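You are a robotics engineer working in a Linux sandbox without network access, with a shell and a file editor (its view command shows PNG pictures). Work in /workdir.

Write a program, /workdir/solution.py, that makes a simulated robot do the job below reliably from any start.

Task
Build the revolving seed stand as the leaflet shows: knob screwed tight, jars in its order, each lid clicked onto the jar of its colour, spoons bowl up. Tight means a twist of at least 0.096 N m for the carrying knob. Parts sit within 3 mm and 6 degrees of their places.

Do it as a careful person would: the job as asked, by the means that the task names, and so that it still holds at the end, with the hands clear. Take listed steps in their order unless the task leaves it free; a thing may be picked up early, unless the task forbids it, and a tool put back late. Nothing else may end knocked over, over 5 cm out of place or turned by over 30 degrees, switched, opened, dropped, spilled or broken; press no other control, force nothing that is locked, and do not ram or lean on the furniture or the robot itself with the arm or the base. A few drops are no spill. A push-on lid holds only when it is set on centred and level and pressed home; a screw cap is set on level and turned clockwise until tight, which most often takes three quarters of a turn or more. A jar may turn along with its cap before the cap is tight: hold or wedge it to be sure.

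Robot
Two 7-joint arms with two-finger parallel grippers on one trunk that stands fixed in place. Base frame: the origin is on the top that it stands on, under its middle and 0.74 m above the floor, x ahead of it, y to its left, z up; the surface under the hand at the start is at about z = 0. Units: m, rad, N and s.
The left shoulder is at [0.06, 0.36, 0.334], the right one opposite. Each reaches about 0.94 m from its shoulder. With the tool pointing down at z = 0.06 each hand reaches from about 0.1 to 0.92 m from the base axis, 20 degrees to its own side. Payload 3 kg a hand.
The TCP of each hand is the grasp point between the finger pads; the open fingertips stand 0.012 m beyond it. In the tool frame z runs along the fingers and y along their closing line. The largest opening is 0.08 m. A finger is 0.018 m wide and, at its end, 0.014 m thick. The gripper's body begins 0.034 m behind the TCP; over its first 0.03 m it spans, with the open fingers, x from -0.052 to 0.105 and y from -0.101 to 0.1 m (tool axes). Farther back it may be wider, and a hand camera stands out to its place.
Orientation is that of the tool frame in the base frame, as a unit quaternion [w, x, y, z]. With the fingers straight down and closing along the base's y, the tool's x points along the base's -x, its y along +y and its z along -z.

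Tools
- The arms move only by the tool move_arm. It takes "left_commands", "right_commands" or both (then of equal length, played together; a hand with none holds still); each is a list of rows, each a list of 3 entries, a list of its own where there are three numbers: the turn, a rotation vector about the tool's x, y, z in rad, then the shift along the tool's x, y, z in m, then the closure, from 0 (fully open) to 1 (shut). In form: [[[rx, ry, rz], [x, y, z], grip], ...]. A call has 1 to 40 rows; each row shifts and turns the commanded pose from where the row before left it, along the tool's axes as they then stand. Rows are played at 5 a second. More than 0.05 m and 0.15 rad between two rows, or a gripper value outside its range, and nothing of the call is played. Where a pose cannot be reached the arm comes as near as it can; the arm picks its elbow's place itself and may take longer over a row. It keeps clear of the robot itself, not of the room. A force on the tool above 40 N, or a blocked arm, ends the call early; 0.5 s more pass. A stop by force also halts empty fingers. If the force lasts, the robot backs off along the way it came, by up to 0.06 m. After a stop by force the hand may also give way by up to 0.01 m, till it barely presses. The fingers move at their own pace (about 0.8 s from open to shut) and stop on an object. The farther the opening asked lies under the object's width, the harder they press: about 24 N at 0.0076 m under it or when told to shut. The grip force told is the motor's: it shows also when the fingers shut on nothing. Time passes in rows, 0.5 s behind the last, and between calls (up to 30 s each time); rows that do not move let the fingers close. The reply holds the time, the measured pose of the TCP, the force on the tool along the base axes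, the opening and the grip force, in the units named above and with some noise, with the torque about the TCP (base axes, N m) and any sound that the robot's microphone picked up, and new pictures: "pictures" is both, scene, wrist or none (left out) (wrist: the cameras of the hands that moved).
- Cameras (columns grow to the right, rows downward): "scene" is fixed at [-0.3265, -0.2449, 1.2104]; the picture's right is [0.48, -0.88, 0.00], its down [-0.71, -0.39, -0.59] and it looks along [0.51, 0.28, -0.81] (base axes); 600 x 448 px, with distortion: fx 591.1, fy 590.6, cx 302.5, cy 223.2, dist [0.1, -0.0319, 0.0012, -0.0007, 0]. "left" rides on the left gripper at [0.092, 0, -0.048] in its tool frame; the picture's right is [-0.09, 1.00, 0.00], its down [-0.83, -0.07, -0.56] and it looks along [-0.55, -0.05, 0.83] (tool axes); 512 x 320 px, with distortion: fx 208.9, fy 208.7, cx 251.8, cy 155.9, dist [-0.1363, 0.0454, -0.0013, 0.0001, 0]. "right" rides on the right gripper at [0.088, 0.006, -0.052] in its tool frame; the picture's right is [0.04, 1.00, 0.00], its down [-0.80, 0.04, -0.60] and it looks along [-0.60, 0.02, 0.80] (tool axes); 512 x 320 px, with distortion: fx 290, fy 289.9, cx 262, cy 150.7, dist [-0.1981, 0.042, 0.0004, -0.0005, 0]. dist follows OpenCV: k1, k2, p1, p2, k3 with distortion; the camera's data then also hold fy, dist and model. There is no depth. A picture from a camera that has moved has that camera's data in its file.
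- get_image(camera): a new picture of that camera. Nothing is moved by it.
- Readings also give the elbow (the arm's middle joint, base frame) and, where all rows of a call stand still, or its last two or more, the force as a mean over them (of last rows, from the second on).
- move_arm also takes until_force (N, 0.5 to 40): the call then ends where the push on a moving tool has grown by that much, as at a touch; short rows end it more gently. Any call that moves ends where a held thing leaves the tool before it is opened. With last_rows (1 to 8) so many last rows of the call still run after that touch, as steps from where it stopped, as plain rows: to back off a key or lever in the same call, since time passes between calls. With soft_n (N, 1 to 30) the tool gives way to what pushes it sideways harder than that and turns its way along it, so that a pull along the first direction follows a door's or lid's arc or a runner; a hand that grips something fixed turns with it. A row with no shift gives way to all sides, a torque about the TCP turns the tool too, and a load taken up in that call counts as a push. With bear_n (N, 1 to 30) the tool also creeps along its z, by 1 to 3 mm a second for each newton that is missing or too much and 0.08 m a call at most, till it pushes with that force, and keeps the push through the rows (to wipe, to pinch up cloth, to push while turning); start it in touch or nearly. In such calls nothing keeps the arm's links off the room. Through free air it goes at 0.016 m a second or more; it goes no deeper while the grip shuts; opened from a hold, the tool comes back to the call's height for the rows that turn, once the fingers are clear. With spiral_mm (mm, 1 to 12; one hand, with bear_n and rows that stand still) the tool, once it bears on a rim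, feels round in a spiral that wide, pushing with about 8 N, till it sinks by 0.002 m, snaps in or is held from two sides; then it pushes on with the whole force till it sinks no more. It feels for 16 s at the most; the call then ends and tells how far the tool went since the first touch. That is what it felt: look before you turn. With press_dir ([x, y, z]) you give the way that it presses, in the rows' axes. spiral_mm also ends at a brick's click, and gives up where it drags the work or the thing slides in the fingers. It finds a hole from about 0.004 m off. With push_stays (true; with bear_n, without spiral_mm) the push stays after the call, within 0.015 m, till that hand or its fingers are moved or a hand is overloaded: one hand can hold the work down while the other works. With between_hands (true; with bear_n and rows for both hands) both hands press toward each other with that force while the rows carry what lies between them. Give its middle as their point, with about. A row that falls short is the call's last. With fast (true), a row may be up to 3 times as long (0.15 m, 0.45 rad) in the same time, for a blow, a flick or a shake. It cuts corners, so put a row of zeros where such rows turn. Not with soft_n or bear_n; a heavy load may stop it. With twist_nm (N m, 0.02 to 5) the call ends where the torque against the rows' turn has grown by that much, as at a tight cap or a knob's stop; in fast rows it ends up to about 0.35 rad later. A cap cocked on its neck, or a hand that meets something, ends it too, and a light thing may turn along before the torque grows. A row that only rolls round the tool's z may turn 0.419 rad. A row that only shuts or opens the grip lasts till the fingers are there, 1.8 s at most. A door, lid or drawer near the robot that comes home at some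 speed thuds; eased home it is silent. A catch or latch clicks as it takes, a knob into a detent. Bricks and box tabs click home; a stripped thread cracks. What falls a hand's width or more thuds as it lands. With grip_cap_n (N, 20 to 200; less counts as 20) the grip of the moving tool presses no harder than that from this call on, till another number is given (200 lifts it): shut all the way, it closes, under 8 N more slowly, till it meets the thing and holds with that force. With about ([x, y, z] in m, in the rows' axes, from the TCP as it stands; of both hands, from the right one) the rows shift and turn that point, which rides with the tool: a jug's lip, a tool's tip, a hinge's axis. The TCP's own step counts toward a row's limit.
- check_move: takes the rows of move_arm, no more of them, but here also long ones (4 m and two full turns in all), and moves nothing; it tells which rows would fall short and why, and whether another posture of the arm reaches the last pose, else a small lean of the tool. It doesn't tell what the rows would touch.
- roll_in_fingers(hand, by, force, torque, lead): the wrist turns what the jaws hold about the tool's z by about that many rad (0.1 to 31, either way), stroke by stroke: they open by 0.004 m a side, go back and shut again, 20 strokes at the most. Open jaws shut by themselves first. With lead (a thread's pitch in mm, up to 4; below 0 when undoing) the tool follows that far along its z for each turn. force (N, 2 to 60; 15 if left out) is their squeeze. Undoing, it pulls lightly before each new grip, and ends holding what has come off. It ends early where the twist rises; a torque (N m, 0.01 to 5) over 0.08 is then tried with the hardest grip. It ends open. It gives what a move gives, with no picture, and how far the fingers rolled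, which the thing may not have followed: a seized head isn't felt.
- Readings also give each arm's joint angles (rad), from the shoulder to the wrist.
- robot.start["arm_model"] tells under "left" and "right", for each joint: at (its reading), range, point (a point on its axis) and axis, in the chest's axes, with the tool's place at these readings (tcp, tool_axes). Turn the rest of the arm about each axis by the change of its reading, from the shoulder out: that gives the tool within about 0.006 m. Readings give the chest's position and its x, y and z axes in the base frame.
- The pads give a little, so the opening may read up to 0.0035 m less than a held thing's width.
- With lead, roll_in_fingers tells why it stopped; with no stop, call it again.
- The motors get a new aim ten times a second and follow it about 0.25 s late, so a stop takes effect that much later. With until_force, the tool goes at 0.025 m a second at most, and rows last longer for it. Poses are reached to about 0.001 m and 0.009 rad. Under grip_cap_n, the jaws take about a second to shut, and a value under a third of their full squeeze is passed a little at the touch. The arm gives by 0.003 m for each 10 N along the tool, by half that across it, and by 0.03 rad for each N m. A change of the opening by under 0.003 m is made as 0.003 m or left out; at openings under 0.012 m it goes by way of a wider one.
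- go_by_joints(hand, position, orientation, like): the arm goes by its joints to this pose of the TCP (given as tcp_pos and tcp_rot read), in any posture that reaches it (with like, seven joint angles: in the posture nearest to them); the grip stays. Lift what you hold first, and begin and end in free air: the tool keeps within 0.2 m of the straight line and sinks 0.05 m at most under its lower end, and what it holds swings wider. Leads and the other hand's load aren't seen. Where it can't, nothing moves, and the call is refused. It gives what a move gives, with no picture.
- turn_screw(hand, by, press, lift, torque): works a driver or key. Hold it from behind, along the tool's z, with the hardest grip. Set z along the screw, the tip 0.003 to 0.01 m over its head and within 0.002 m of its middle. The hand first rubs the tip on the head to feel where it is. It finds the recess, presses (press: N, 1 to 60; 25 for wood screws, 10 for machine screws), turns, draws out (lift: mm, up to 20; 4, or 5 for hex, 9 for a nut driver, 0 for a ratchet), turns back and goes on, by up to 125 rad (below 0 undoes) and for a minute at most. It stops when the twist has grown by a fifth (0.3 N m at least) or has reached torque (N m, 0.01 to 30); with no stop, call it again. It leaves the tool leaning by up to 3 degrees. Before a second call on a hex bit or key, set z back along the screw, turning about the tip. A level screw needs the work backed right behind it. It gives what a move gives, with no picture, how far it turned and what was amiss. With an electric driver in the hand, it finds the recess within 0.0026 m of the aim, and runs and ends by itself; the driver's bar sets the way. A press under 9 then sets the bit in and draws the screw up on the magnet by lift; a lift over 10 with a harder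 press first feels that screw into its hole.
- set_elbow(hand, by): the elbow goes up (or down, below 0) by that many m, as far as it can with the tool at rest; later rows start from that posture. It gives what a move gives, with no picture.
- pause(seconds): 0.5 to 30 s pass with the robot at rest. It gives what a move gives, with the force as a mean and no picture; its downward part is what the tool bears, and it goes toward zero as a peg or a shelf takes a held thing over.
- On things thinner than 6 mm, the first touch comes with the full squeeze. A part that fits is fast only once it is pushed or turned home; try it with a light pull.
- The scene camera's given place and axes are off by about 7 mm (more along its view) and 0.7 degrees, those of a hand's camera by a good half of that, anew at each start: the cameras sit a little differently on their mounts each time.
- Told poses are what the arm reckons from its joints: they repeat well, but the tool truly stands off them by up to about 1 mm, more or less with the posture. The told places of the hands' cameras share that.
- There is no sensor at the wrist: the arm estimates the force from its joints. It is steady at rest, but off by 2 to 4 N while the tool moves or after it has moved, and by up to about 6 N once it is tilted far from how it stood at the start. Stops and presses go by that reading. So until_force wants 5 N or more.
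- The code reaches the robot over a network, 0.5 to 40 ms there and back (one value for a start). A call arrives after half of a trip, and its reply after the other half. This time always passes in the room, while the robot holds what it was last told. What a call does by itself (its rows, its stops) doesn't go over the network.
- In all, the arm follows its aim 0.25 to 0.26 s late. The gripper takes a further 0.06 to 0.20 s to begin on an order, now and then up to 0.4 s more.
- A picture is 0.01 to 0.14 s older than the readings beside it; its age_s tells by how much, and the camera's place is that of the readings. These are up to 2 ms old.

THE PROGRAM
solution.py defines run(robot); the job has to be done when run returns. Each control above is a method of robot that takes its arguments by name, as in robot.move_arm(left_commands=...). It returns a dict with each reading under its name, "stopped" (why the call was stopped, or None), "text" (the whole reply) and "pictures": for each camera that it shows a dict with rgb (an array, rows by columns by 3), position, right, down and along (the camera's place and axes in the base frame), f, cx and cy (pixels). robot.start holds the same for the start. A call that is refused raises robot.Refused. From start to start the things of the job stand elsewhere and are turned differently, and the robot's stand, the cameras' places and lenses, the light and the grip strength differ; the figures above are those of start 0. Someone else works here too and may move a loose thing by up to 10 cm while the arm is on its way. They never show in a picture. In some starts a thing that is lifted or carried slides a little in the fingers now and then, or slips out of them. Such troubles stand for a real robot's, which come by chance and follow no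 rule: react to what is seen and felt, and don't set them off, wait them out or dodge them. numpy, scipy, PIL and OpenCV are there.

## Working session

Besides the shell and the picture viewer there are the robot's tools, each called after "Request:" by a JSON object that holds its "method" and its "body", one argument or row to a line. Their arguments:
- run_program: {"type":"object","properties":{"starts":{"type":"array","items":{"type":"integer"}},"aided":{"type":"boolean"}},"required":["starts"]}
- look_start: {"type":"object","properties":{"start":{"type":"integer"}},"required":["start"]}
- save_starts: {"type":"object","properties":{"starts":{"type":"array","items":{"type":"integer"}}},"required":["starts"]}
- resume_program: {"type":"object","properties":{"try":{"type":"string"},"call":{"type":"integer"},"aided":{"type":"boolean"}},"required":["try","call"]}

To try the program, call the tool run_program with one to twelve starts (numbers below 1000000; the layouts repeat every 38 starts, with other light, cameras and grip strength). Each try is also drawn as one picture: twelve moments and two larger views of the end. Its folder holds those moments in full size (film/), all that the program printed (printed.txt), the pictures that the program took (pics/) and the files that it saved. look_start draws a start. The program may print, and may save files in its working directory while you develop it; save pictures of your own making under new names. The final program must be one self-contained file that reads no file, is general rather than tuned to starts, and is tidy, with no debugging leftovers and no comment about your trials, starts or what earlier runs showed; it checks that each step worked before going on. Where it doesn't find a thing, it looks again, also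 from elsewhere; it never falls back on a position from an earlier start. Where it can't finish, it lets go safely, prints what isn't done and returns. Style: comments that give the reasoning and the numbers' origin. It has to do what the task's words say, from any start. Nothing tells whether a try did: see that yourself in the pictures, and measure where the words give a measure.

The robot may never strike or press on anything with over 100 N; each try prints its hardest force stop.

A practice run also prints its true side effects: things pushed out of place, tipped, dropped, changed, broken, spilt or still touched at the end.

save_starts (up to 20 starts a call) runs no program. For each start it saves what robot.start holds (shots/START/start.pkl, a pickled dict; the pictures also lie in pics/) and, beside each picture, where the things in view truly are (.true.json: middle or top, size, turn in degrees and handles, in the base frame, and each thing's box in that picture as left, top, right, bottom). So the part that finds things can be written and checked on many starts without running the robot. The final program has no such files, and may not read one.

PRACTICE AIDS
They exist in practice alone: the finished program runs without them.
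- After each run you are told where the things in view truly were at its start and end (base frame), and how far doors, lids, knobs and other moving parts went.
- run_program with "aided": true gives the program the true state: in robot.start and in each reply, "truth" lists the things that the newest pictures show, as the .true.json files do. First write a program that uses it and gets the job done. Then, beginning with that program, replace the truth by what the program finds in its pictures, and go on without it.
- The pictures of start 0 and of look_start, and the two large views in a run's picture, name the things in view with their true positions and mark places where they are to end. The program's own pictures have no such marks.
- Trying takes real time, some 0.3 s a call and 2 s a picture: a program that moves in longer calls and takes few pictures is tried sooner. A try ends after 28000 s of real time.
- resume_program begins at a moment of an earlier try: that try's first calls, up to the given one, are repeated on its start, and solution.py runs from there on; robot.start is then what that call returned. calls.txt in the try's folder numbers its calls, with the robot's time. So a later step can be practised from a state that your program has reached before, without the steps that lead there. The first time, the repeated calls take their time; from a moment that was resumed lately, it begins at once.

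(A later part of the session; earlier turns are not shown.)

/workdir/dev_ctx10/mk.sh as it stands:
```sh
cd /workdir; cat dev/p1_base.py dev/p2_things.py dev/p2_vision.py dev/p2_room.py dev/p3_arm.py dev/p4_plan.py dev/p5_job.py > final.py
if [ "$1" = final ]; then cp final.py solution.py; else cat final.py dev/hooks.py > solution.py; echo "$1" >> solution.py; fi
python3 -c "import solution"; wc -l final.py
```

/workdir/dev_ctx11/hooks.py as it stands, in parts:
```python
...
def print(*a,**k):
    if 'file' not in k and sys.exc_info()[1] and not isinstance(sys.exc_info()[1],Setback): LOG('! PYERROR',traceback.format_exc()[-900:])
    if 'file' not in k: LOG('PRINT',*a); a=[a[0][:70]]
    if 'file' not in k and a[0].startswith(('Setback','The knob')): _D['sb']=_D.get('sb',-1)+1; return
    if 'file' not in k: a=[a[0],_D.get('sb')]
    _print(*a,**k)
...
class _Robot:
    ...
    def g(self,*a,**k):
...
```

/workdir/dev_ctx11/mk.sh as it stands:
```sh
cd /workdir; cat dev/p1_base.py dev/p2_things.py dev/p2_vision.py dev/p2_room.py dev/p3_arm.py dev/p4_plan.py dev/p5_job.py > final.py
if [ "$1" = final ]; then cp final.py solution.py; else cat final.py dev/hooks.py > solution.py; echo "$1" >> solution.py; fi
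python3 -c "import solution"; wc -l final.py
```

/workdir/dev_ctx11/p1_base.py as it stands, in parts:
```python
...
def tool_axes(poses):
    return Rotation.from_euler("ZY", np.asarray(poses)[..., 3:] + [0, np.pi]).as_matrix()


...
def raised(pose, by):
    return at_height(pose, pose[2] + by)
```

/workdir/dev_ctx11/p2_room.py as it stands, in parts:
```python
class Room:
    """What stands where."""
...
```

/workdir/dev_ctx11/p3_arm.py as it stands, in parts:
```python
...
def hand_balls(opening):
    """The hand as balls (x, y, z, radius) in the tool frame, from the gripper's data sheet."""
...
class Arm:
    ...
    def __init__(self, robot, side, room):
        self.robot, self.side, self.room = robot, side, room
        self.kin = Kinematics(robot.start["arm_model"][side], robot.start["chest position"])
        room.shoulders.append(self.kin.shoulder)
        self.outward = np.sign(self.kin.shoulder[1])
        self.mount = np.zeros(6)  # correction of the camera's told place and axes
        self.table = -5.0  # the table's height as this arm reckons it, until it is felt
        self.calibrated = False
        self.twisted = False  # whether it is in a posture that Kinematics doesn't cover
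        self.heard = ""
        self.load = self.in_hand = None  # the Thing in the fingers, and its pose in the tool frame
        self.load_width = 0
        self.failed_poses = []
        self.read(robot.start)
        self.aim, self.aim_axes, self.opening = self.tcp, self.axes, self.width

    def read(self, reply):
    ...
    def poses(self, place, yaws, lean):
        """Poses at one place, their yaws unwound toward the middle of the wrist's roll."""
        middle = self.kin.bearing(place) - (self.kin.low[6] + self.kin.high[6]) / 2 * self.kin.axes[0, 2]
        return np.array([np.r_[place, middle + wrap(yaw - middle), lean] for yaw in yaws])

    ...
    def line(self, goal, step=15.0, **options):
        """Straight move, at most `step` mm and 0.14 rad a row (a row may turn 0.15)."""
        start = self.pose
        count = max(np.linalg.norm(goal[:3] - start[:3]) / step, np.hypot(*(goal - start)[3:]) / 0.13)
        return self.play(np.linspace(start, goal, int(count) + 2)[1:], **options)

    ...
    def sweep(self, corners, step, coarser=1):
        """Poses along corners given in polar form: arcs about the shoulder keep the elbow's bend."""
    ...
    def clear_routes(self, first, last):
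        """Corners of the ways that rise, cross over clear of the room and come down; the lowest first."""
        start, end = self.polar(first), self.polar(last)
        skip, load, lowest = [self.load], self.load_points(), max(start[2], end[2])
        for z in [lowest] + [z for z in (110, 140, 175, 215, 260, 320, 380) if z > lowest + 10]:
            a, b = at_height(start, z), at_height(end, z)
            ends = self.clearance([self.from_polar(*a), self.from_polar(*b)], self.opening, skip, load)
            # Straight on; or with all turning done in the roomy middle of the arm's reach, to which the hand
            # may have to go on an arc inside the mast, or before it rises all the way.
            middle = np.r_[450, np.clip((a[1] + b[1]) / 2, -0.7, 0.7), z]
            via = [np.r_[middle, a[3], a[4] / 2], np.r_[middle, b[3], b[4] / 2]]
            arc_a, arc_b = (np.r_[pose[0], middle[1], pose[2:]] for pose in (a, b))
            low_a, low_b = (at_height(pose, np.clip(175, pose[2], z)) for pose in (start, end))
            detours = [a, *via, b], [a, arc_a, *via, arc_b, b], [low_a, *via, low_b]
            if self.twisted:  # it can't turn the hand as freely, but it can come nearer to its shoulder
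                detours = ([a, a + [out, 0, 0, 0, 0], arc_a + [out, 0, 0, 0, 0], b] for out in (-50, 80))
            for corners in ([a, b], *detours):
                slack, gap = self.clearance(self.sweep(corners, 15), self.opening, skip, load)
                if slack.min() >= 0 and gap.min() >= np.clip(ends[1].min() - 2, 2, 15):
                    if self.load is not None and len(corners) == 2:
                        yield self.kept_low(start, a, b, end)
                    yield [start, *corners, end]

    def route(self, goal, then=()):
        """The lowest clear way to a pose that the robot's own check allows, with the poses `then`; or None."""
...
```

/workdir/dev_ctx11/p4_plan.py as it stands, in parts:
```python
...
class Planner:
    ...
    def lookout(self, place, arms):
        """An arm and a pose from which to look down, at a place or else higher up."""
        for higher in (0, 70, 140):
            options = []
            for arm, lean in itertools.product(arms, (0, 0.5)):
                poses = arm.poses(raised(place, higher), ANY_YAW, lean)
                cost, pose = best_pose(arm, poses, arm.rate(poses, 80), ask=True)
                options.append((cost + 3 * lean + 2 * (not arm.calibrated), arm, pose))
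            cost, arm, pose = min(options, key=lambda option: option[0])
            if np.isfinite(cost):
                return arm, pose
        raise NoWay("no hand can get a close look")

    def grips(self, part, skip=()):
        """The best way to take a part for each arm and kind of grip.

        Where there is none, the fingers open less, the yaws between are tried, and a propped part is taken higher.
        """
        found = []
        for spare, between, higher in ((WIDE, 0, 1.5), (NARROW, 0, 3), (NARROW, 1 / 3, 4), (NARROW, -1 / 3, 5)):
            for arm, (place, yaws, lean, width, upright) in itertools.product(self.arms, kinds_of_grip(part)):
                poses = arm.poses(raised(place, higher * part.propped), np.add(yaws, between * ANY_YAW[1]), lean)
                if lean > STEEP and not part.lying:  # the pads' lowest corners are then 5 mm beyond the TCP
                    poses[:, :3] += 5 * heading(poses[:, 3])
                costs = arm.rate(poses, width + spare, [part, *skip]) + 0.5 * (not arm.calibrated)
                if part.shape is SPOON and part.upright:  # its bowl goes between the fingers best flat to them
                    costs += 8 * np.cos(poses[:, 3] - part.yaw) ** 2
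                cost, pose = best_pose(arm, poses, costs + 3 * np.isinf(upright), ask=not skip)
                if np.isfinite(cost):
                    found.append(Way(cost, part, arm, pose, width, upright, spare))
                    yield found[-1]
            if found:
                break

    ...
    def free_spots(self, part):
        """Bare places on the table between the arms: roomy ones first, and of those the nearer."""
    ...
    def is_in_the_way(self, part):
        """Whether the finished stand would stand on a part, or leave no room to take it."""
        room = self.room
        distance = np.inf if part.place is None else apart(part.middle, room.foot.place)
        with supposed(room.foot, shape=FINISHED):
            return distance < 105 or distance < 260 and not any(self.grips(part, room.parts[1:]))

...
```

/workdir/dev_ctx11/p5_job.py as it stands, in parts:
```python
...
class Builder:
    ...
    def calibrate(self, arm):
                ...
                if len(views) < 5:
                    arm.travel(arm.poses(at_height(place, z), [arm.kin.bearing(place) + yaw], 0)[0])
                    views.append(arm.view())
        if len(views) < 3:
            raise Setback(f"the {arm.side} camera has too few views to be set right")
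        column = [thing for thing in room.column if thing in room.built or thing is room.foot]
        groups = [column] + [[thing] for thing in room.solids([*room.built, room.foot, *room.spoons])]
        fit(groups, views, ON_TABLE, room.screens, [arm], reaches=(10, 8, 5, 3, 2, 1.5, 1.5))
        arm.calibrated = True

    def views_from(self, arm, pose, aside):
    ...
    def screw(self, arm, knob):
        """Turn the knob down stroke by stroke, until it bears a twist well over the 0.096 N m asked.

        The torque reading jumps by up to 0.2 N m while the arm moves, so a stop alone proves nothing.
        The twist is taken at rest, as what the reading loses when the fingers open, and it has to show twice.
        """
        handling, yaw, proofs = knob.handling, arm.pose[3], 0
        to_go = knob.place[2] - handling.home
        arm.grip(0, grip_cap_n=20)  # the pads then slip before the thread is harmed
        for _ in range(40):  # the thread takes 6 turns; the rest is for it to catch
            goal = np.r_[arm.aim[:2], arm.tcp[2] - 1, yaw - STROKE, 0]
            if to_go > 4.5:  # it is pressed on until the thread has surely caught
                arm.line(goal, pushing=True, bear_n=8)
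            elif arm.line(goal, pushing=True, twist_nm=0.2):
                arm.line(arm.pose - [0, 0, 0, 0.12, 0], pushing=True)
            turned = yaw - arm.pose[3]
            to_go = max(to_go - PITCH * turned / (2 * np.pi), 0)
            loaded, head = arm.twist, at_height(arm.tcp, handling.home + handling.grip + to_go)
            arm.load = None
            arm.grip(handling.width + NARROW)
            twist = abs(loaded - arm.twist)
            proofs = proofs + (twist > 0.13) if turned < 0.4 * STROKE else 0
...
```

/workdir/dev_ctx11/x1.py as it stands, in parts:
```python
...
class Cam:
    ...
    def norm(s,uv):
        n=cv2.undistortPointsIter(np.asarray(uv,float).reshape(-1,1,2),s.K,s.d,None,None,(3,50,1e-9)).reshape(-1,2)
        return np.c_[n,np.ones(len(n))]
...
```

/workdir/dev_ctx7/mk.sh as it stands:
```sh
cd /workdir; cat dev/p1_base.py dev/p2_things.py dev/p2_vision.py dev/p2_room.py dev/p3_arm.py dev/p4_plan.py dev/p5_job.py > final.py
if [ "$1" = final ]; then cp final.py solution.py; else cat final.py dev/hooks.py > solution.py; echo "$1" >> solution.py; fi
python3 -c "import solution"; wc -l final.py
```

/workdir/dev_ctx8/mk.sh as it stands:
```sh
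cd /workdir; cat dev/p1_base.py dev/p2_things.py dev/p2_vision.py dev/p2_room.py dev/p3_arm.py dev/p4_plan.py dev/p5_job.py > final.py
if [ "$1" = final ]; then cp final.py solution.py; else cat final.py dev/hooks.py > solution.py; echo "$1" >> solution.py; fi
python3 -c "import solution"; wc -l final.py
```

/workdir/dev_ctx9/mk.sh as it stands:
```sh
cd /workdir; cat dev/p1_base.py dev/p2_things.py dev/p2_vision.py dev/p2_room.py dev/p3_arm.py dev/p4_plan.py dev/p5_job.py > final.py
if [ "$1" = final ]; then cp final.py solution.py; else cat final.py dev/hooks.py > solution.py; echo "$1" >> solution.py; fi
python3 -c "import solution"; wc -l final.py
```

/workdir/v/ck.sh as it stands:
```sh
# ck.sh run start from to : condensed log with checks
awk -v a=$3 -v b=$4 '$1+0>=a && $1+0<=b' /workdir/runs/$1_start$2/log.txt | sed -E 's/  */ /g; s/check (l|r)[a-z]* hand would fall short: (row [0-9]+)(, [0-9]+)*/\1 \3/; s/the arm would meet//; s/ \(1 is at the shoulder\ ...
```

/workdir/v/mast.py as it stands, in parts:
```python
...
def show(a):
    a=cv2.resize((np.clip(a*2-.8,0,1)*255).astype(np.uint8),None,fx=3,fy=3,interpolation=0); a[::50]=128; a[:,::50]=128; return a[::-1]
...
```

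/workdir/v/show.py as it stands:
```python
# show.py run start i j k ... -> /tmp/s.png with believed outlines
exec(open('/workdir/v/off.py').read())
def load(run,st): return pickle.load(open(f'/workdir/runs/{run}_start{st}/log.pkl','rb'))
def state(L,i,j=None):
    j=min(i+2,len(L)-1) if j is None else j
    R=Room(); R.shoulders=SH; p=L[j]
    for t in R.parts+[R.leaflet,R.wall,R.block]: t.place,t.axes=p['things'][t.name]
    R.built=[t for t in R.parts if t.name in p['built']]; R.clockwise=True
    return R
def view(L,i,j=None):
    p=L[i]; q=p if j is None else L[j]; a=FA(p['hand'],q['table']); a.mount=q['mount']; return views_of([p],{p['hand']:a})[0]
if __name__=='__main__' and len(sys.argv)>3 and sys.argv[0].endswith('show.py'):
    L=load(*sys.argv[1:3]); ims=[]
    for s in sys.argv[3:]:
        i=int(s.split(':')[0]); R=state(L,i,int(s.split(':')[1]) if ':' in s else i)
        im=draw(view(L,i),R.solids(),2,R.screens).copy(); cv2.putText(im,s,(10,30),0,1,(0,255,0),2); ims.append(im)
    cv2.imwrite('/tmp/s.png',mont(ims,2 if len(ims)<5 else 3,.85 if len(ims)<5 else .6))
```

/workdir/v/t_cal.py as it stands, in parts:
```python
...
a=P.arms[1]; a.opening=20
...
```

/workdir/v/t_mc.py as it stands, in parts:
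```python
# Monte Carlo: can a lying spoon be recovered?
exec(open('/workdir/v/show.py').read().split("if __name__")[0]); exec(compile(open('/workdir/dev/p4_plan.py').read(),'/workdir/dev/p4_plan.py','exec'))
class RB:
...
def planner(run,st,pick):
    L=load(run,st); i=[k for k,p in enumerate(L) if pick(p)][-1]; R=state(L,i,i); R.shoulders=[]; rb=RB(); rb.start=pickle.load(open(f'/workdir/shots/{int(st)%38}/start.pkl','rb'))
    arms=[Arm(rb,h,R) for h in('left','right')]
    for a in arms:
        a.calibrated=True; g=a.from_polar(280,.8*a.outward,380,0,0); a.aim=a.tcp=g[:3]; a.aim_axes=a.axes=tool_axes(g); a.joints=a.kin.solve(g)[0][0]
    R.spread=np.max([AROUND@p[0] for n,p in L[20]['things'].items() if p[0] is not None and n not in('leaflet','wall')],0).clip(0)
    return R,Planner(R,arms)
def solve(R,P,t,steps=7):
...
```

View /tmp/s.png

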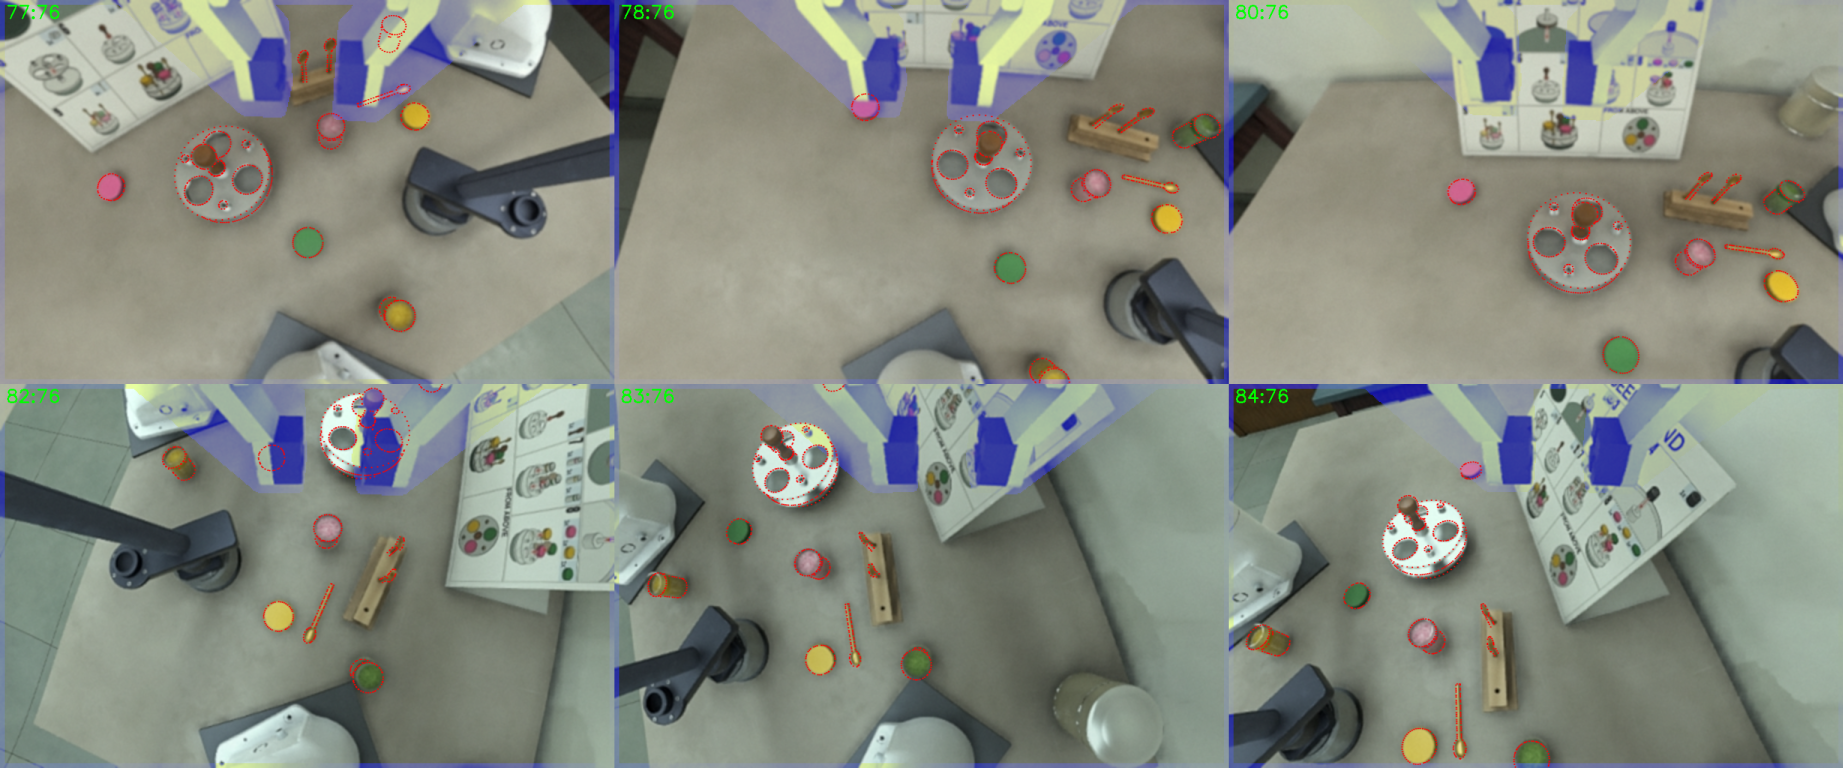

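```bash
cd /workdir; cat > v/t_x.py <<'E'
exec(open('/workdir/v/show.py').read().split("if __name__")[0])
L=load('052','66'); last=None
for i,p in enumerate(L[:80]):
    s=[(t['name'][:10],(np.array(t.get('middle') or t.get('pos') or t.get('top') or [v for k,v in t.items() if isinstance(v,list) and len(v)==3][0])*1000).round().astype(int).tolist()) for t in p['truth'] if 'spoon' in t['name']]
    if len(s)>=3 and s!=last: print(i,p['n'],s); last=s
E
OMP_NUM_THREADS=1 python3 v/t_x.py | cut -c1-200;  sh v/ck.sh 052 66 715 747 | grep -v "other arm" | cut -c1-170
```

```text
0 7 [('seed spoon', [293, -94, 52]), ('seed spoon', [257, -128, 52]), ('seed spoon', [217, -146, 52])]
3 18 [('seed spoon', [293, -94, 52]), ('seed spoon', [257, -128, 52]), ('seed spoon', [217, -146, 52]), ('spoon bloc', [256, -126, 9])]
4 21 [('seed spoon', [293, -94, 52]), ('seed spoon', [257, -128, 52]), ('seed spoon', [217, -146, 52])]
9 40 [('seed spoon', [293, -94, 52]), ('seed spoon', [257, -128, 52]), ('seed spoon', [217, -146, 52]), ('spoon bloc', [256, -126, 9])]
11 46 [('seed spoon', [293, -94, 52]), ('seed spoon', [257, -128, 52]), ('seed spoon', [217, -146, 52])]
18 107 [('seed spoon', [293, -94, 52]), ('seed spoon', [257, -128, 52]), ('seed spoon', [217, -146, 52]), ('spoon bloc', [256, -126, 9])]
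19 130 [('seed spoon', [293, -94, 52]), ('seed spoon', [257, -128, 52]), ('seed spoon', [217, -146, 52])]
23 156 [('seed spoon', [281, -93, 52]), ('seed spoon', [249, -129, 52]), ('seed spoon', [146, -144, -3])]
24 159 [('seed spoon', [281, -93, 52]), ('seed spoon', [249, -129, 52]), ('seed spoon', [146, -144, -3]), ('spoon bloc', [248, -127, 9])]
26 199 [('seed spoon', [281, -93, 52]), ('seed spoon', [249, -129, 52]), ('seed spoon', [146, -144, -3])]
27 202 [('seed spoon', [281, -93, 52]), ('seed spoon', [249, -129, 52]), ('seed spoon', [146, -144, -3]), ('spoon bloc', [248, -127, 9])]
28 208 [('seed spoon', [281, -93, 52]), ('seed spoon', [249, -129, 52]), ('seed spoon', [146, -144, -3])]
33 225 [('seed spoon', [281, -93, 52]), ('seed spoon', [249, -129, 52]), ('seed spoon', [146, -144, -3]), ('spoon bloc', [248, -127, 9])]
35 231 [('seed spoon', [281, -93, 52]), ('seed spoon', [249, -129, 52]), ('seed spoon', [146, -144, -3])]
37 249 [('seed spoon', [281, -93, 52]), ('seed spoon', [249, -129, 52]), ('seed spoon', [146, -144, -3]), ('spoon bloc', [248, -127, 9])]
40 284 [('seed spoon', [281, -93, 52]), ('seed spoon', [249, -129, 52]), ('seed spoon', [146, -144, -3])]
41 287 [('seed spoon', [281, -93, 52]), ('seed spoon', [249, -129, 52]), ('seed spoon', [146, -144, -3]), ('spoon bloc', [248, -127, 9])]
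42 300 [('seed spoon', [281, -93, 52]), ('seed spoon', [249, -129, 52]), ('seed spoon', [146, -144, -3])]
47 325 [('seed spoon', [281, -93, 52]), ('seed spoon', [249, -129, 52]), ('seed spoon', [146, -144, -3]), ('spoon bloc', [248, -127, 9])]
48 353 [('seed spoon', [281, -93, 52]), ('seed spoon', [249, -129, 52]), ('seed spoon', [146, -144, -3])]
49 356 [('seed spoon', [281, -93, 52]), ('seed spoon', [249, -129, 52]), ('seed spoon', [146, -144, -3]), ('spoon bloc', [248, -127, 9])]
50 370 [('seed spoon', [281, -93, 52]), ('seed spoon', [249, -129, 52]), ('seed spoon', [146, -144, -3])]
51 373 [('seed spoon', [281, -93, 52]), ('seed spoon', [249, -129, 52]), ('seed spoon', [146, -144, -3]), ('spoon bloc', [248, -127, 9])]
52 384 [('seed spoon', [281, -93, 52]), ('seed spoon', [249, -129, 52]), ('seed spoon', [146, -144, -3])]
53 387 [('seed spoon', [281, -93, 52]), ('seed spoon', [249, -129, 52]), ('seed spoon', [146, -144, -3]), ('spoon bloc', [248, -127, 9])]
55 404 [('seed spoon', [281, -93, 52]), ('seed spoon', [249, -129, 52]), ('seed spoon', [146, -144, -3])]
56 407 [('seed spoon', [281, -93, 52]), ('seed spoon', [249, -129, 52]), ('seed spoon', [146, -144, -3]), ('spoon bloc', [248, -127, 9])]
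57 424 [('seed spoon', [281, -93, 52]), ('seed spoon', [249, -129, 52]), ('seed spoon', [146, -144, -3])]
61 445 [('seed spoon', [281, -93, 52]), ('seed spoon', [249, -129, 52]), ('seed spoon', [146, -144, -3]), ('spoon bloc', [248, -127, 9])]
62 460 [('seed spoon', [281, -93, 52]), ('seed spoon', [249, -129, 52]), ('seed spoon', [146, -144, -3])]
63 463 [('seed spoon', [281, -93, 52]), ('seed spoon', [249, -129, 52]), ('seed spoon', [146, -144, -3]), ('spoon bloc', [248, -127, 9])]
64 482 [('seed spoon', [281, -93, 52]), ('seed spoon', [249, -129, 52]), ('seed spoon', [146, -144, -3])]
75 737 [('seed spoon', [281, -93, 52]), ('seed spoon', [249, -129, 52]), ('seed spoon', [146, -144, -3]), ('spoon bloc', [248, -127, 9])]
77 757 [('seed spoon', [281, -93, 52]), ('seed spoon', [249, -129, 52]), ('seed spoon', [146, -144, -3])]
 730 933.6 > take === green jar left [ 178.9 -253.1 57. -2.6 -0.4] -> [343. 72.4 86.3 -3.9 -0.4] seat=True
 735 942.8 . l 28 [479.6 60.3 308.6] F [-1. 1. -0.] M 0.08 w 59.2 0.0 
 736 949.8 . l 27 [ 198. -283.4 112.1] F [ 0. 2. -1.] M 0.13 w 59.2 0.2 
 737 949.8 . pic 75
 739 950.8 . l 2 [ 179.9 -253.9 112.1] F [-0. 2. -2.] M 0.05 w 59.2 0.1 
 740 950.8 . pic 76
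 740 950.8 < see_part 0.54 green jar[ 179.5 -252.4 0. ]t0.0 err[ 0.5 -0.4 1.4]T0
 741 951.6 . l 1 [ 180.3 -252.4 103. ] F [-1. 2. 0.] M 0.21 w 59.2 0.1 
 742 954.3 . l 11 {uf7} [ 180.2 -252.5 51.6] F [-1. 1. -1.] M 0.16 w 59.2 0.0 
 743 955.0 . l 1 [ 180.4 -252.4 51.6] F [-1. 1. -1.] M 0.15 w 59.2 0.0 
 744 955.7 . l 1 [ 179.5 -251.6 51.8] F [-1. 2. -1.] M 0.26 w 59.2 0.0 
 745 956.4 . l 1 [ 179.7 -253. 51.7] F [-1. 2. -2.] M 0.2 w 59.2 0.0 
 746 957.2 . l 1 [ 179.7 -253. 51.7] F [-1. 2. -2.] M 0.2 w 59.2 0.1 
 747 958.8 . l 1 [ 180.1 -252.4 51.8] F [-1. 2. -2.] M 0.25 w 40.8 24.1 
```

```bash
cd /workdir; sh v/ck.sh 052 66 125 160 | grep -v "other arm" | cut -c1-170; python3 v/show.py 052 66 19 20 21 22
```

```text
 125 185.3 . l 2 [254.7 561.3 374.5] F [ 1. 0. -1.] M 0.1 w 54.8 0.1 
 129 195.2 . l 40 [395.4 16.7 107.1] F [-0. 1. 0.] M 0.16 w 79.6 0.0 
 130 195.2 . pic 19
 132 196.6 . l 4 [394.9 -83.5 107.8] F [-0. 2. 0.] M 0.14 w 79.6 0.0 
 133 196.6 . pic 20
 135 198.0 . l 3 [395.7 -32.7 107.7] F [-1. -1. -0.] M 0.07 w 79.6 0.1 
 135 198.0 < sight bearing [(0.63, [397, -33, 5], 0)]
 135 198.0 < sight bearing [(0.28, [388, -35, 19], 90)]
 135 198.0 < sight bearing [(0.32, [477, -42, 107], 30), (0.29, [474, -42, 106], 30), (0.27, [478, -42, 105], 155)]
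 135 198.0 < see_tumbled bearing[396.7 -33.3 0. ]t0.0 err[ 0.7 -0.3 1.4]T0
 137 211.1 . l 26 [255.2 560.9 373.7] F [ 2. -0. 0.] M -0.02 w 79.6 0.0 
 141 211.1 > take === bearing left [396.7 -33.3 16.5 -3.1 0.7] -> [319.1 106.6 32.8 -0. 0.7] seat=True
 143 219.5 . l 30 [409.2 24.1 374.1] F [1. 1. 0.] M 0.05 w 54.8 0.0 
 144 225.8 . l 29 [394.7 2.1 70.4] F [1. 0. 0.] M 0.07 w 54.8 0.1 
 145 225.8 . pic 21
 147 226.8 . l 2 [395.3 -33.6 70.4] F [ 0. 1. -1.] M -0.04 w 54.8 0.0 
 148 226.8 . pic 22
 148 226.8 < see_part 0.64 bearing[396. -33. 0.]t0.0 err[-0. -0. 1.4]T0
 149 227.6 . l 1 [394.6 -32.5 63.2] F [ 1. 1. -2.] M 0.1 w 54.8 0.1 
 150 230.4 . l 11 {uf7} [395.3 -32.6 10.6] F [1. 0. 0.] M 0.12 w 54.8 0.0 
 151 231.2 . l 1 [395.9 -33.4 10.5] F [-0. 0. 0.] M 0.12 w 54.8 0.1 
 152 232.3 . l 1 [395.9 -33.4 10.4] F [-0. 0. 0.] M 0.1 w 36.8 24.0 
 153 234.0 . l 6 [395.5 -33.1 45.3] F [ 2. 0. -2.] M -0.02 w 36.8 24.0 
 155 241.6 . l 35 [319. 156.6 113.8] F [-2. 1. -1.] M 0.16 w 36.8 23.8 
 156 241.6 . pic 23
 158 244.5 . l 12 [318.4 57. 113.3] F [-0. 1. -1.] M 0.01 w 36.8 23.8 
 159 244.5 . pic 24
```

View /tmp/s.png

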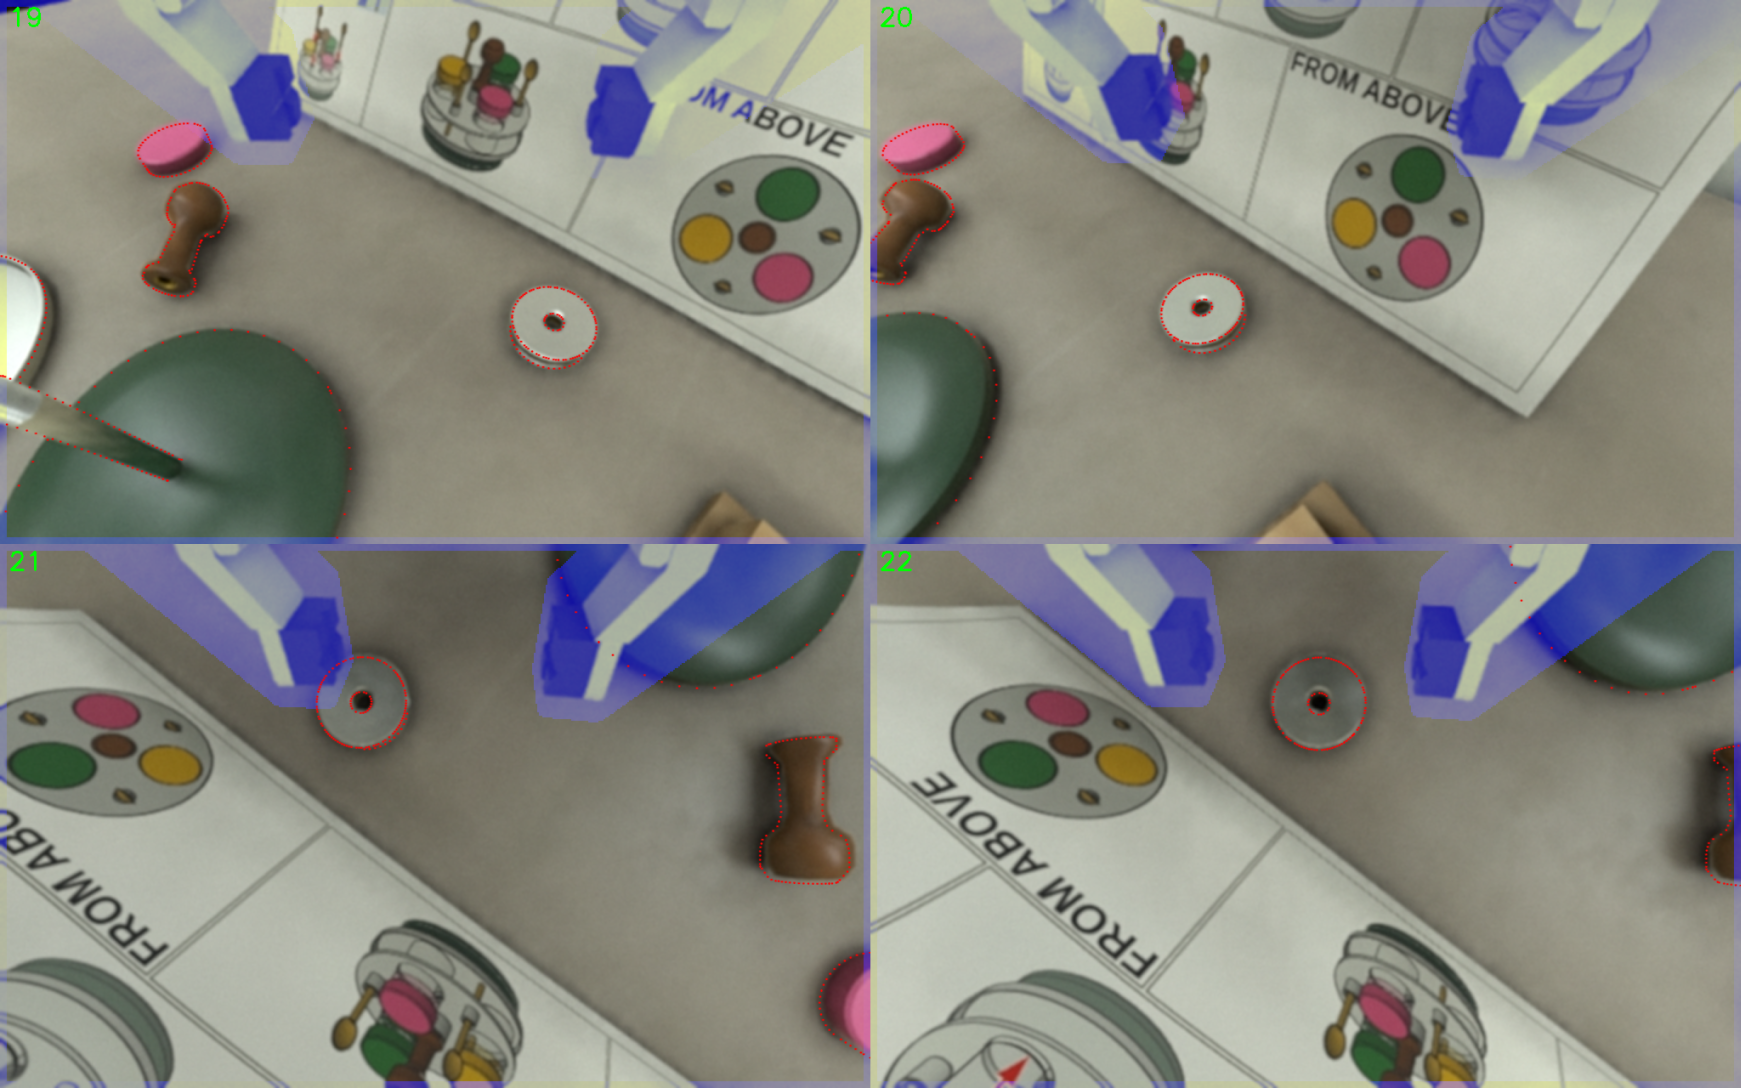

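```bash
cd /workdir; sed -n 128,133p runs/052_start66/calls.txt | cut -c1-200; cat > v/t_x.py <<'E'
exec(open('/workdir/v/t_mc.py').read().split("if __name__=='__main__' and")[0])
R,P=planner('052','66',lambda p:p['n']<=135); L=load('052','66'); a=P.arms[0]
def pose(i):
    a.aim=a.tcp=L[i]['tcp']; a.aim_axes=a.axes=L[i]['axes']; g=a.pose; g=a.poses(g[:3],[g[3]],g[4])[0]; a.joints=a.kin.solve(g)[0][0]; return a.pose
park=a.pose
others=[t for t in R.parts if t not in R.spoons]
def sg(ps):
    S=Room(); S.shoulders=[]; 
    out=[]
    for s in R.spoons:
        hb=hand_balls(80); c=ps[:,None,:3]+hb[:,:3]@tool_axes(ps).transpose(0,2,1)
        out.append((np.linalg.norm(c[:,:,None]-s.surface,axis=3).min(2)-hb[:,3]).min().round())
    return out
def go(p,q,name):
    a.aim=a.tcp=p[:3]; a.aim_axes=a.axes=tool_axes(p); a.joints=a.kin.solve(p)[0][0]; a.opening=80
    c=a.route(q); ps=a.sweep(c,10); print(name,p.round(1),q.round(1),sg(ps))
p19,p20,p21,p22,p23=map(pose,(19,20,21,22,23))
go(park,p19,'a');go(p19,p20,'b');go((p19+p20)/2,park,'c');go(park,p21,'d');go(p22-[0,0,25,0,0],p23,'e')
E
OMP_NUM_THREADS=1 python3 v/t_x.py | cut -c1-200
```

```text
128 186.7 s check_move
129 195.2 s move_arm
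130 195.3 s get_image
131 195.3 s check_move
132 196.6 s move_arm
133 196.6 s get_image
a [255.  560.8 380.    0.8  -0. ] [395.4  16.7 107.1   0.    0. ] [np.float64(159.0), np.float64(88.0), np.float64(128.0)]
b [395.4  16.7 107.1   0.    0. ] [394.9 -83.5 107.8  -0.    0. ] [np.float64(91.0), np.float64(43.0), np.float64(59.0)]
c [395.2 -33.4 107.4  -0.    0. ] [255.  560.8 380.    0.8  -0. ] [np.float64(125.0), np.float64(66.0), np.float64(94.0)]
d [255.  560.8 380.    0.8  -0. ] [394.7   2.1  70.4  -3.1   0.7] [np.float64(107.0), np.float64(22.0), np.float64(64.0)]
e [395.3 -33.6  45.4  -3.1   0.7] [319.  156.6 113.8   0.    0.7] [np.float64(93.0), np.float64(15.0), np.float64(50.0)]
```

```bash
cd /workdir; python3 - <<'E'
import sys; sys.path.insert(0,'/workdir/dev'); from ed import *
sub('p3_arm','''            # may have to go on an arc inside the mast, or before it rises all the way.
''','''            # may have to go on an arc inside the mast, or before it rises all the way; or drawn in, past a wall.
''')
sub('p3_arm','''            detours = [a, *via, b], [a, arc_a, *via, arc_b, b], [low_a, *via, low_b]
''','''            drawn_in = [np.r_[min(a[0], b[0]), pose[1:]] for pose in (a, b)]
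            detours = [a, *via, b], [a, arc_a, *via, arc_b, b], [low_a, *via, low_b], [a, *drawn_in, b]
''')
sub('p3_arm','''        self.calibrated = False
''','''        self.calibrated = False
        self.setup_cost = 0.5  # of choosing this arm while it isn't calibrated
''')
sub('p4_plan','3 * lean + 2 * (not arm.calibrated)','3 * lean + 4 * arm.setup_cost')
sub('p4_plan','+ 0.5 * (not arm.calibrated)','+ arm.setup_cost')
sub('p5_job','''        room = self.room
        for spot in self.planner.free_spots(replace(room.sleeve''','''        room = self.room
        arm.setup_cost += 10  # should this fail, the other arm is preferred
        for spot in self.planner.free_spots(replace(room.sleeve''')
sub('p5_job','''        arm.calibrated = True
''','''        arm.calibrated, arm.setup_cost = True, 0
''')
E
sed -i 's/a.calibrated=True;/a.calibrated=True; a.setup_cost=0;/' v/t_mc.py; grep -l "calibrated" v/*.py; sh dev/mk.sh; OMP_NUM_THREADS=1 python3 v/t_cal.py | sed -n 3p;  grep -n "bear_n\|twist" runs/052_start71/log.txt | sed -E 's/  */ /g' | cut -c1-170 | sed -n 1,40p
```

```text
v/t_all.py
v/t_mc.py
v/t_plan.py
2103 final.py
4.6 4.6; 2.1 2.1; 2.1 2.1; 4.5 4.5; 2.4 inf; 4.0 4.0; 1.7 1.7; inf inf; inf inf; 2.6 inf; 2.6 inf; inf inf; 2.0 2.0; 5.8 inf; 
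637:1004 687.4 . l 17 {'bear_n': 8} [351. 75. 132.4] F [-9. 4. 8.] M -0.08 w 29.0 26.5 stopped in row 3 (left hand): the force on the tool passed its limit at 66 N (the r
641:1008 695.5 . l 17 {'bear_n': 8} [349.9 75.3 131.9] F [-5. 1. 1.] M -0.06 w 29.3 18.3 
645:1012 704.0 . l 17 {'bear_n': 8} [349.4 75. 131.8] F [-7. 4. 6.] M -0.04 w 29.1 18.8 stopped in row 7 (left hand): the force on the tool passed its limit at 51 N (the 
649:1016 710.5 . l 17 {'bear_n': 8} [350.5 75.7 131.8] F [ 0. 0. -1.] M -0.06 w 29.0 17.5 stopped in row 6 (left hand): the force on the tool passed its limit at 49 N (th
655:1022 717.7 . l 17 {'bear_n': 8} [350.5 75.4 131.3] F [-2. -0. 0.] M -0.05 w 29.3 19.0 stopped in row 7 (left hand): the force on the tool passed its limit at 44 N (th
659:1026 723.4 . l 17 {'bear_n': 8} [350.2 75.4 131.4] F [-1. -2. -3.] M -0.08 w 29.1 18.3 stopped in row 6 (left hand): the force on the tool passed its limit at 45 N (t
665:1032 730.6 . l 17 {'bear_n': 8} [350.6 75.1 131.5] F [-7. 6. 9.] M -0.05 w 29.3 18.1 stopped in row 7 (left hand): the force on the tool passed its limit at 42 N (the
669:1036 736.6 . l 17 {'bear_n': 8} [351. 75.4 131.4] F [-5. 2. -0.] M -0.06 w 29.3 17.0 stopped in row 6 (left hand): the force on the tool passed its limit at 43 N (the
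673:1040 742.6 . l 17 {'bear_n': 8} [351.2 75.2 130.9] F [-4. -0. 0.] M 0.01 w 29.3 18.2 stopped in row 6 (left hand): the force on the tool passed its limit at 59 N (the
678:1045 749.3 . l 17 {'bear_n': 8} [350.4 74.9 130.7] F [-2. -0. 0.] M -0.16 w 29.5 17.6 stopped in row 6 (left hand): the force on the tool passed its limit at 56 N (th
682:1049 754.9 . l 17 {'bear_n': 8} [350.3 75.6 130.3] F [-5. 2. 3.] M -0.13 w 29.3 19.1 stopped in row 6 (left hand): the force on the tool passed its limit at 51 N (the
686:1053 760.5 . l 17 {'bear_n': 8} [350.2 75. 130.8] F [-8. 4. 8.] M -0.18 w 29.3 18.8 stopped in row 6 (left hand): the force on the tool passed its limit at 46 N (the 
690:1057 766.0 . l 17 {'bear_n': 8} [350.6 75.3 131.1] F [-8. 3. 8.] M -0.05 w 29.3 18.1 stopped in row 3 (left hand): the force on the tool passed its limit at 43 N (the
696:1063 773.4 . l 17 {'bear_n': 8} [350. 74.2 130.8] F [-7. 4. 7.] M -0.15 w 29.3 18.6 stopped in row 8 (left hand): the force on the tool passed its limit at 42 N (the 
700:1067 781.8 . l 17 {'bear_n': 8} [348.9 73.7 127. ] F [-10. 4. 7.] M -0.02 w 29.4 18.6 
706:1073 795.0 . l 17 {'bear_n': 8} [350.8 74.5 124.5] F [2. 5. 4.] M -0.04 w 29.4 18.7 
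714:1081 806.6 . l 17 {'bear_n': 8} [350.7 74.7 129.9] F [-3. 1. 4.] M -0.09 w 29.3 17.9 stopped in row 7 (left hand): the force on the tool passed its limit at 41 N (the
718:1085 812.6 . l 17 {'bear_n': 8} [350.3 74.7 129.6] F [-1. 2. 2.] M -0.02 w 29.1 18.7 stopped in row 7 (left hand): the force on the tool passed its limit at 43 N (the
722:1089 818.5 . l 17 {'bear_n': 8} [349.7 74.9 128.9] F [-3. 1. 5.] M -0.02 w 29.3 18.3 stopped in row 7 (left hand): the force on the tool passed its limit at 46 N (the
726:1093 827.7 . l 17 {'twist_nm': 0.2} [349.3 74.1 129.1] F [-10. 5. 10.] M -0.04 w 29.3 17.9 
731:1098 839.3 . l 17 {'twist_nm': 0.2} [349.3 74.9 129.1] F [-4. 6. 6.] M -0.03 w 28.8 18.2 
736:1103 850.7 . l 17 {'twist_nm': 0.2} [349. 75. 128.8] F [-1. -2. -2.] M 0.1 w 28.8 18.6 
740:1107 863.2 . l 17 {'twist_nm': 0.2} [349.2 75.1 129.2] F [ 0. -1. -1.] M -0.15 w 29.1 17.4 
745:1112 874.9 . l 17 {'twist_nm': 0.2} [349. 75.1 128. ] F [ 2. -2. -5.] M -0.05 w 28.8 17.9 
749:1116 889.3 . l 17 {'twist_nm': 0.2} [349.5 74.6 128.6] F [-0. -0. -0.] M -0.07 w 29.1 18.0 
754:1121 899.9 . l 17 {'twist_nm': 0.2} [349.1 74.8 127.2] F [-1. 4. -2.] M -0.02 w 29.0 18.1 
759:1126 912.5 . l 17 {'twist_nm': 0.2} [349. 75. 126.7] F [-2. 1. 3.] M 0.0 w 28.8 17.2 
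763:1130 924.0 . l 17 {'twist_nm': 0.2} [349.2 74.6 125.7] F [-3. 1. 5.] M 0.03 w 29.5 17.9 
767:1134 936.1 . l 17 {'twist_nm': 0.2} [349.3 74.5 125.5] F [-2. 0. 4.] M -0.15 w 29.3 18.0 
772:1139 947.5 . l 17 {'twist_nm': 0.2} [349.3 74.8 125.5] F [-1. 1. 2.] M -0.18 w 28.8 17.8 
776:1143 955.7 . l 17 {'twist_nm': 0.2} [349.3 74.8 124.8] F [-1. -1. -1.] M -0.21 w 29.5 18.0 stopped in row 6 (left hand): the torque grew by the amount asked; the comm
781:1148 961.6 . l 17 {'twist_nm': 0.2} [349.5 75. 125.5] F [ 1. -1. -0.] M -0.08 w 28.8 17.9 stopped in row 3 (left hand): the torque grew by the amount asked; the comma
```

```bash
cd /workdir; for r in 048 049 050 051 052; do for d in runs/${r}_start*; do n=$(grep "bear_n': 8" $d/log.txt 2>/dev/null | grep -c "its limit"); [ "$n" != 0 ] && echo $d $n; done; done
```

```text
runs/052_start71 16
```

```bash
cd /workdir; python3 - <<'E'
import sys; sys.path.insert(0,'/workdir/dev'); from ed import *
sub('p5_job','''        handling, yaw, proofs = knob.handling, arm.pose[3], 0
''','''        handling, yaw, proofs, jolted = knob.handling, arm.pose[3], 0, False
''')
sub('p5_job','''            if to_go > 4.5:  # it is pressed on until the thread has surely caught
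                arm.line(goal, pushing=True, bear_n=8)
''','''            if to_go > 4.5 and not jolted:  # it is pressed on until the thread has surely caught
                jolted = arm.line(goal, pushing=True, bear_n=8)
            elif to_go > 4.5:  # where that push swings up, the arm's own give makes about as much
                arm.line(raised(goal, -2.5), pushing=True)
''')
E
grep -n "leant" runs/0[45]*/log.txt | sed -E 's/  */ /g' | cut -c1-330; grep -n -B8 "leant" runs/052_start71/log.txt | sed -E 's/  */ /g' | cut -c1-150 | head -12
```

```text
runs/045_start11/log.txt:402: 607 507.1 . l 7 {'until_force': 7} [ 300.2 -147.5 44.8] F [-1. -0. 3.] M -0.19 w 28.8 26.4 the left wrist leant on something, up to 7 N
runs/045_start11/log.txt:403: 608 508.3 . l 5 {'until_force': 7} [ 298.9 -147.9 43. ] F [-1. -0. 3.] M -0.11 w 28.8 26.0 the left wrist leant on something, up to 10 N | stopped in row 3 (left hand): touch
runs/045_start9/log.txt:1322:2115 1811.0 . r 7 {'until_force': 7} [328. 118.7 41. ] F [-0. 2. -1.] M 0.08 w 46.2 34.0 the right forearm leant on something, up to 45 N | hardest press of base, trunk or arm so far: 44 N | stopped in row 5 (right hand): the arm was blocked (forearm on something outside); the commanded pose is now t
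runs/045_start9/log.txt:1325:2116 1812.7 . r 6 [328.9 117.9 71.5] F [-1. 2. -0.] M -0.04 w 46.2 33.9 the right forearm leant on something, up to 8 N | hardest press of base, trunk or arm so far: 44 N
runs/045_start9/log.txt:1403:2268 1920.5 . r 7 {'until_force': 7} [335.4 119.2 50.1] F [-3. 1. 0.] M -0.06 w 45.6 33.7 the right forearm leant on something, up to 49 N | hardest press of base, trunk or arm so far: 46 N | stopped in row 2 (right hand): the arm was blocked (forearm on something outside); the commanded pose is now 
runs/045_start9/log.txt:1406:2269 1922.2 . r 6 [336.4 118.9 79.2] F [-2. 3. -2.] M 0.06 w 45.6 33.6 the right forearm leant on something, up to 16 N | hardest press of base, trunk or arm so far: 46 N
runs/052_start71/log.txt:516: 810 524.2 . l 14 [463.2 331.4 49. ] F [-1. -2. -1.] M 0.03 w 28.8 26.0 the left forearm leant on something, up to 11 N | stopped in row 2 (left hand): the arm was blocked; the commanded pose is now the measured one
508- 801 513.6 . l 3 [439.2 359.2 74.9] F [-0. -3. -0.] M 0.15 w 46.9 0.0 
509- 802 513.6 . pic 57
510- 804 514.5 . l 2 [463.2 334.1 74.3] F [ 0. -2. -1.] M 0.13 w 46.9 0.1 
511- 804 514.5 < see_part 0.62 knob[495.7 365.6 11.9]t86.0 err[-0.2 -0.1 0.8]T85
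512- 805 515.3 . l 1 [463.5 331.9 66.4] F [-0. -2. -1.] M -0.02 w 46.9 0.0 
513- 806 518.0 . l 11 {'until_force': 7} [463.5 332.3 13.9] F [ 1. -2. -2.] M 0.23 w 46.9 0.1 
514- 807 519.6 . l 1 [463.5 332.5 13.5] F [ 1. -2. -1.] M 0.18 w 28.8 25.4 
515- 808 521.3 . l 6 [463.2 332.4 48.3] F [-0. -2. -1.] M -0.03 w 28.8 25.9 
516: 810 524.2 . l 14 [463.2 331.4 49. ] F [-1. -2. -1.] M 0.03 w 28.8 26.0 the left forearm leant on something, up to 11 N | stopped in row 2 (left h
```

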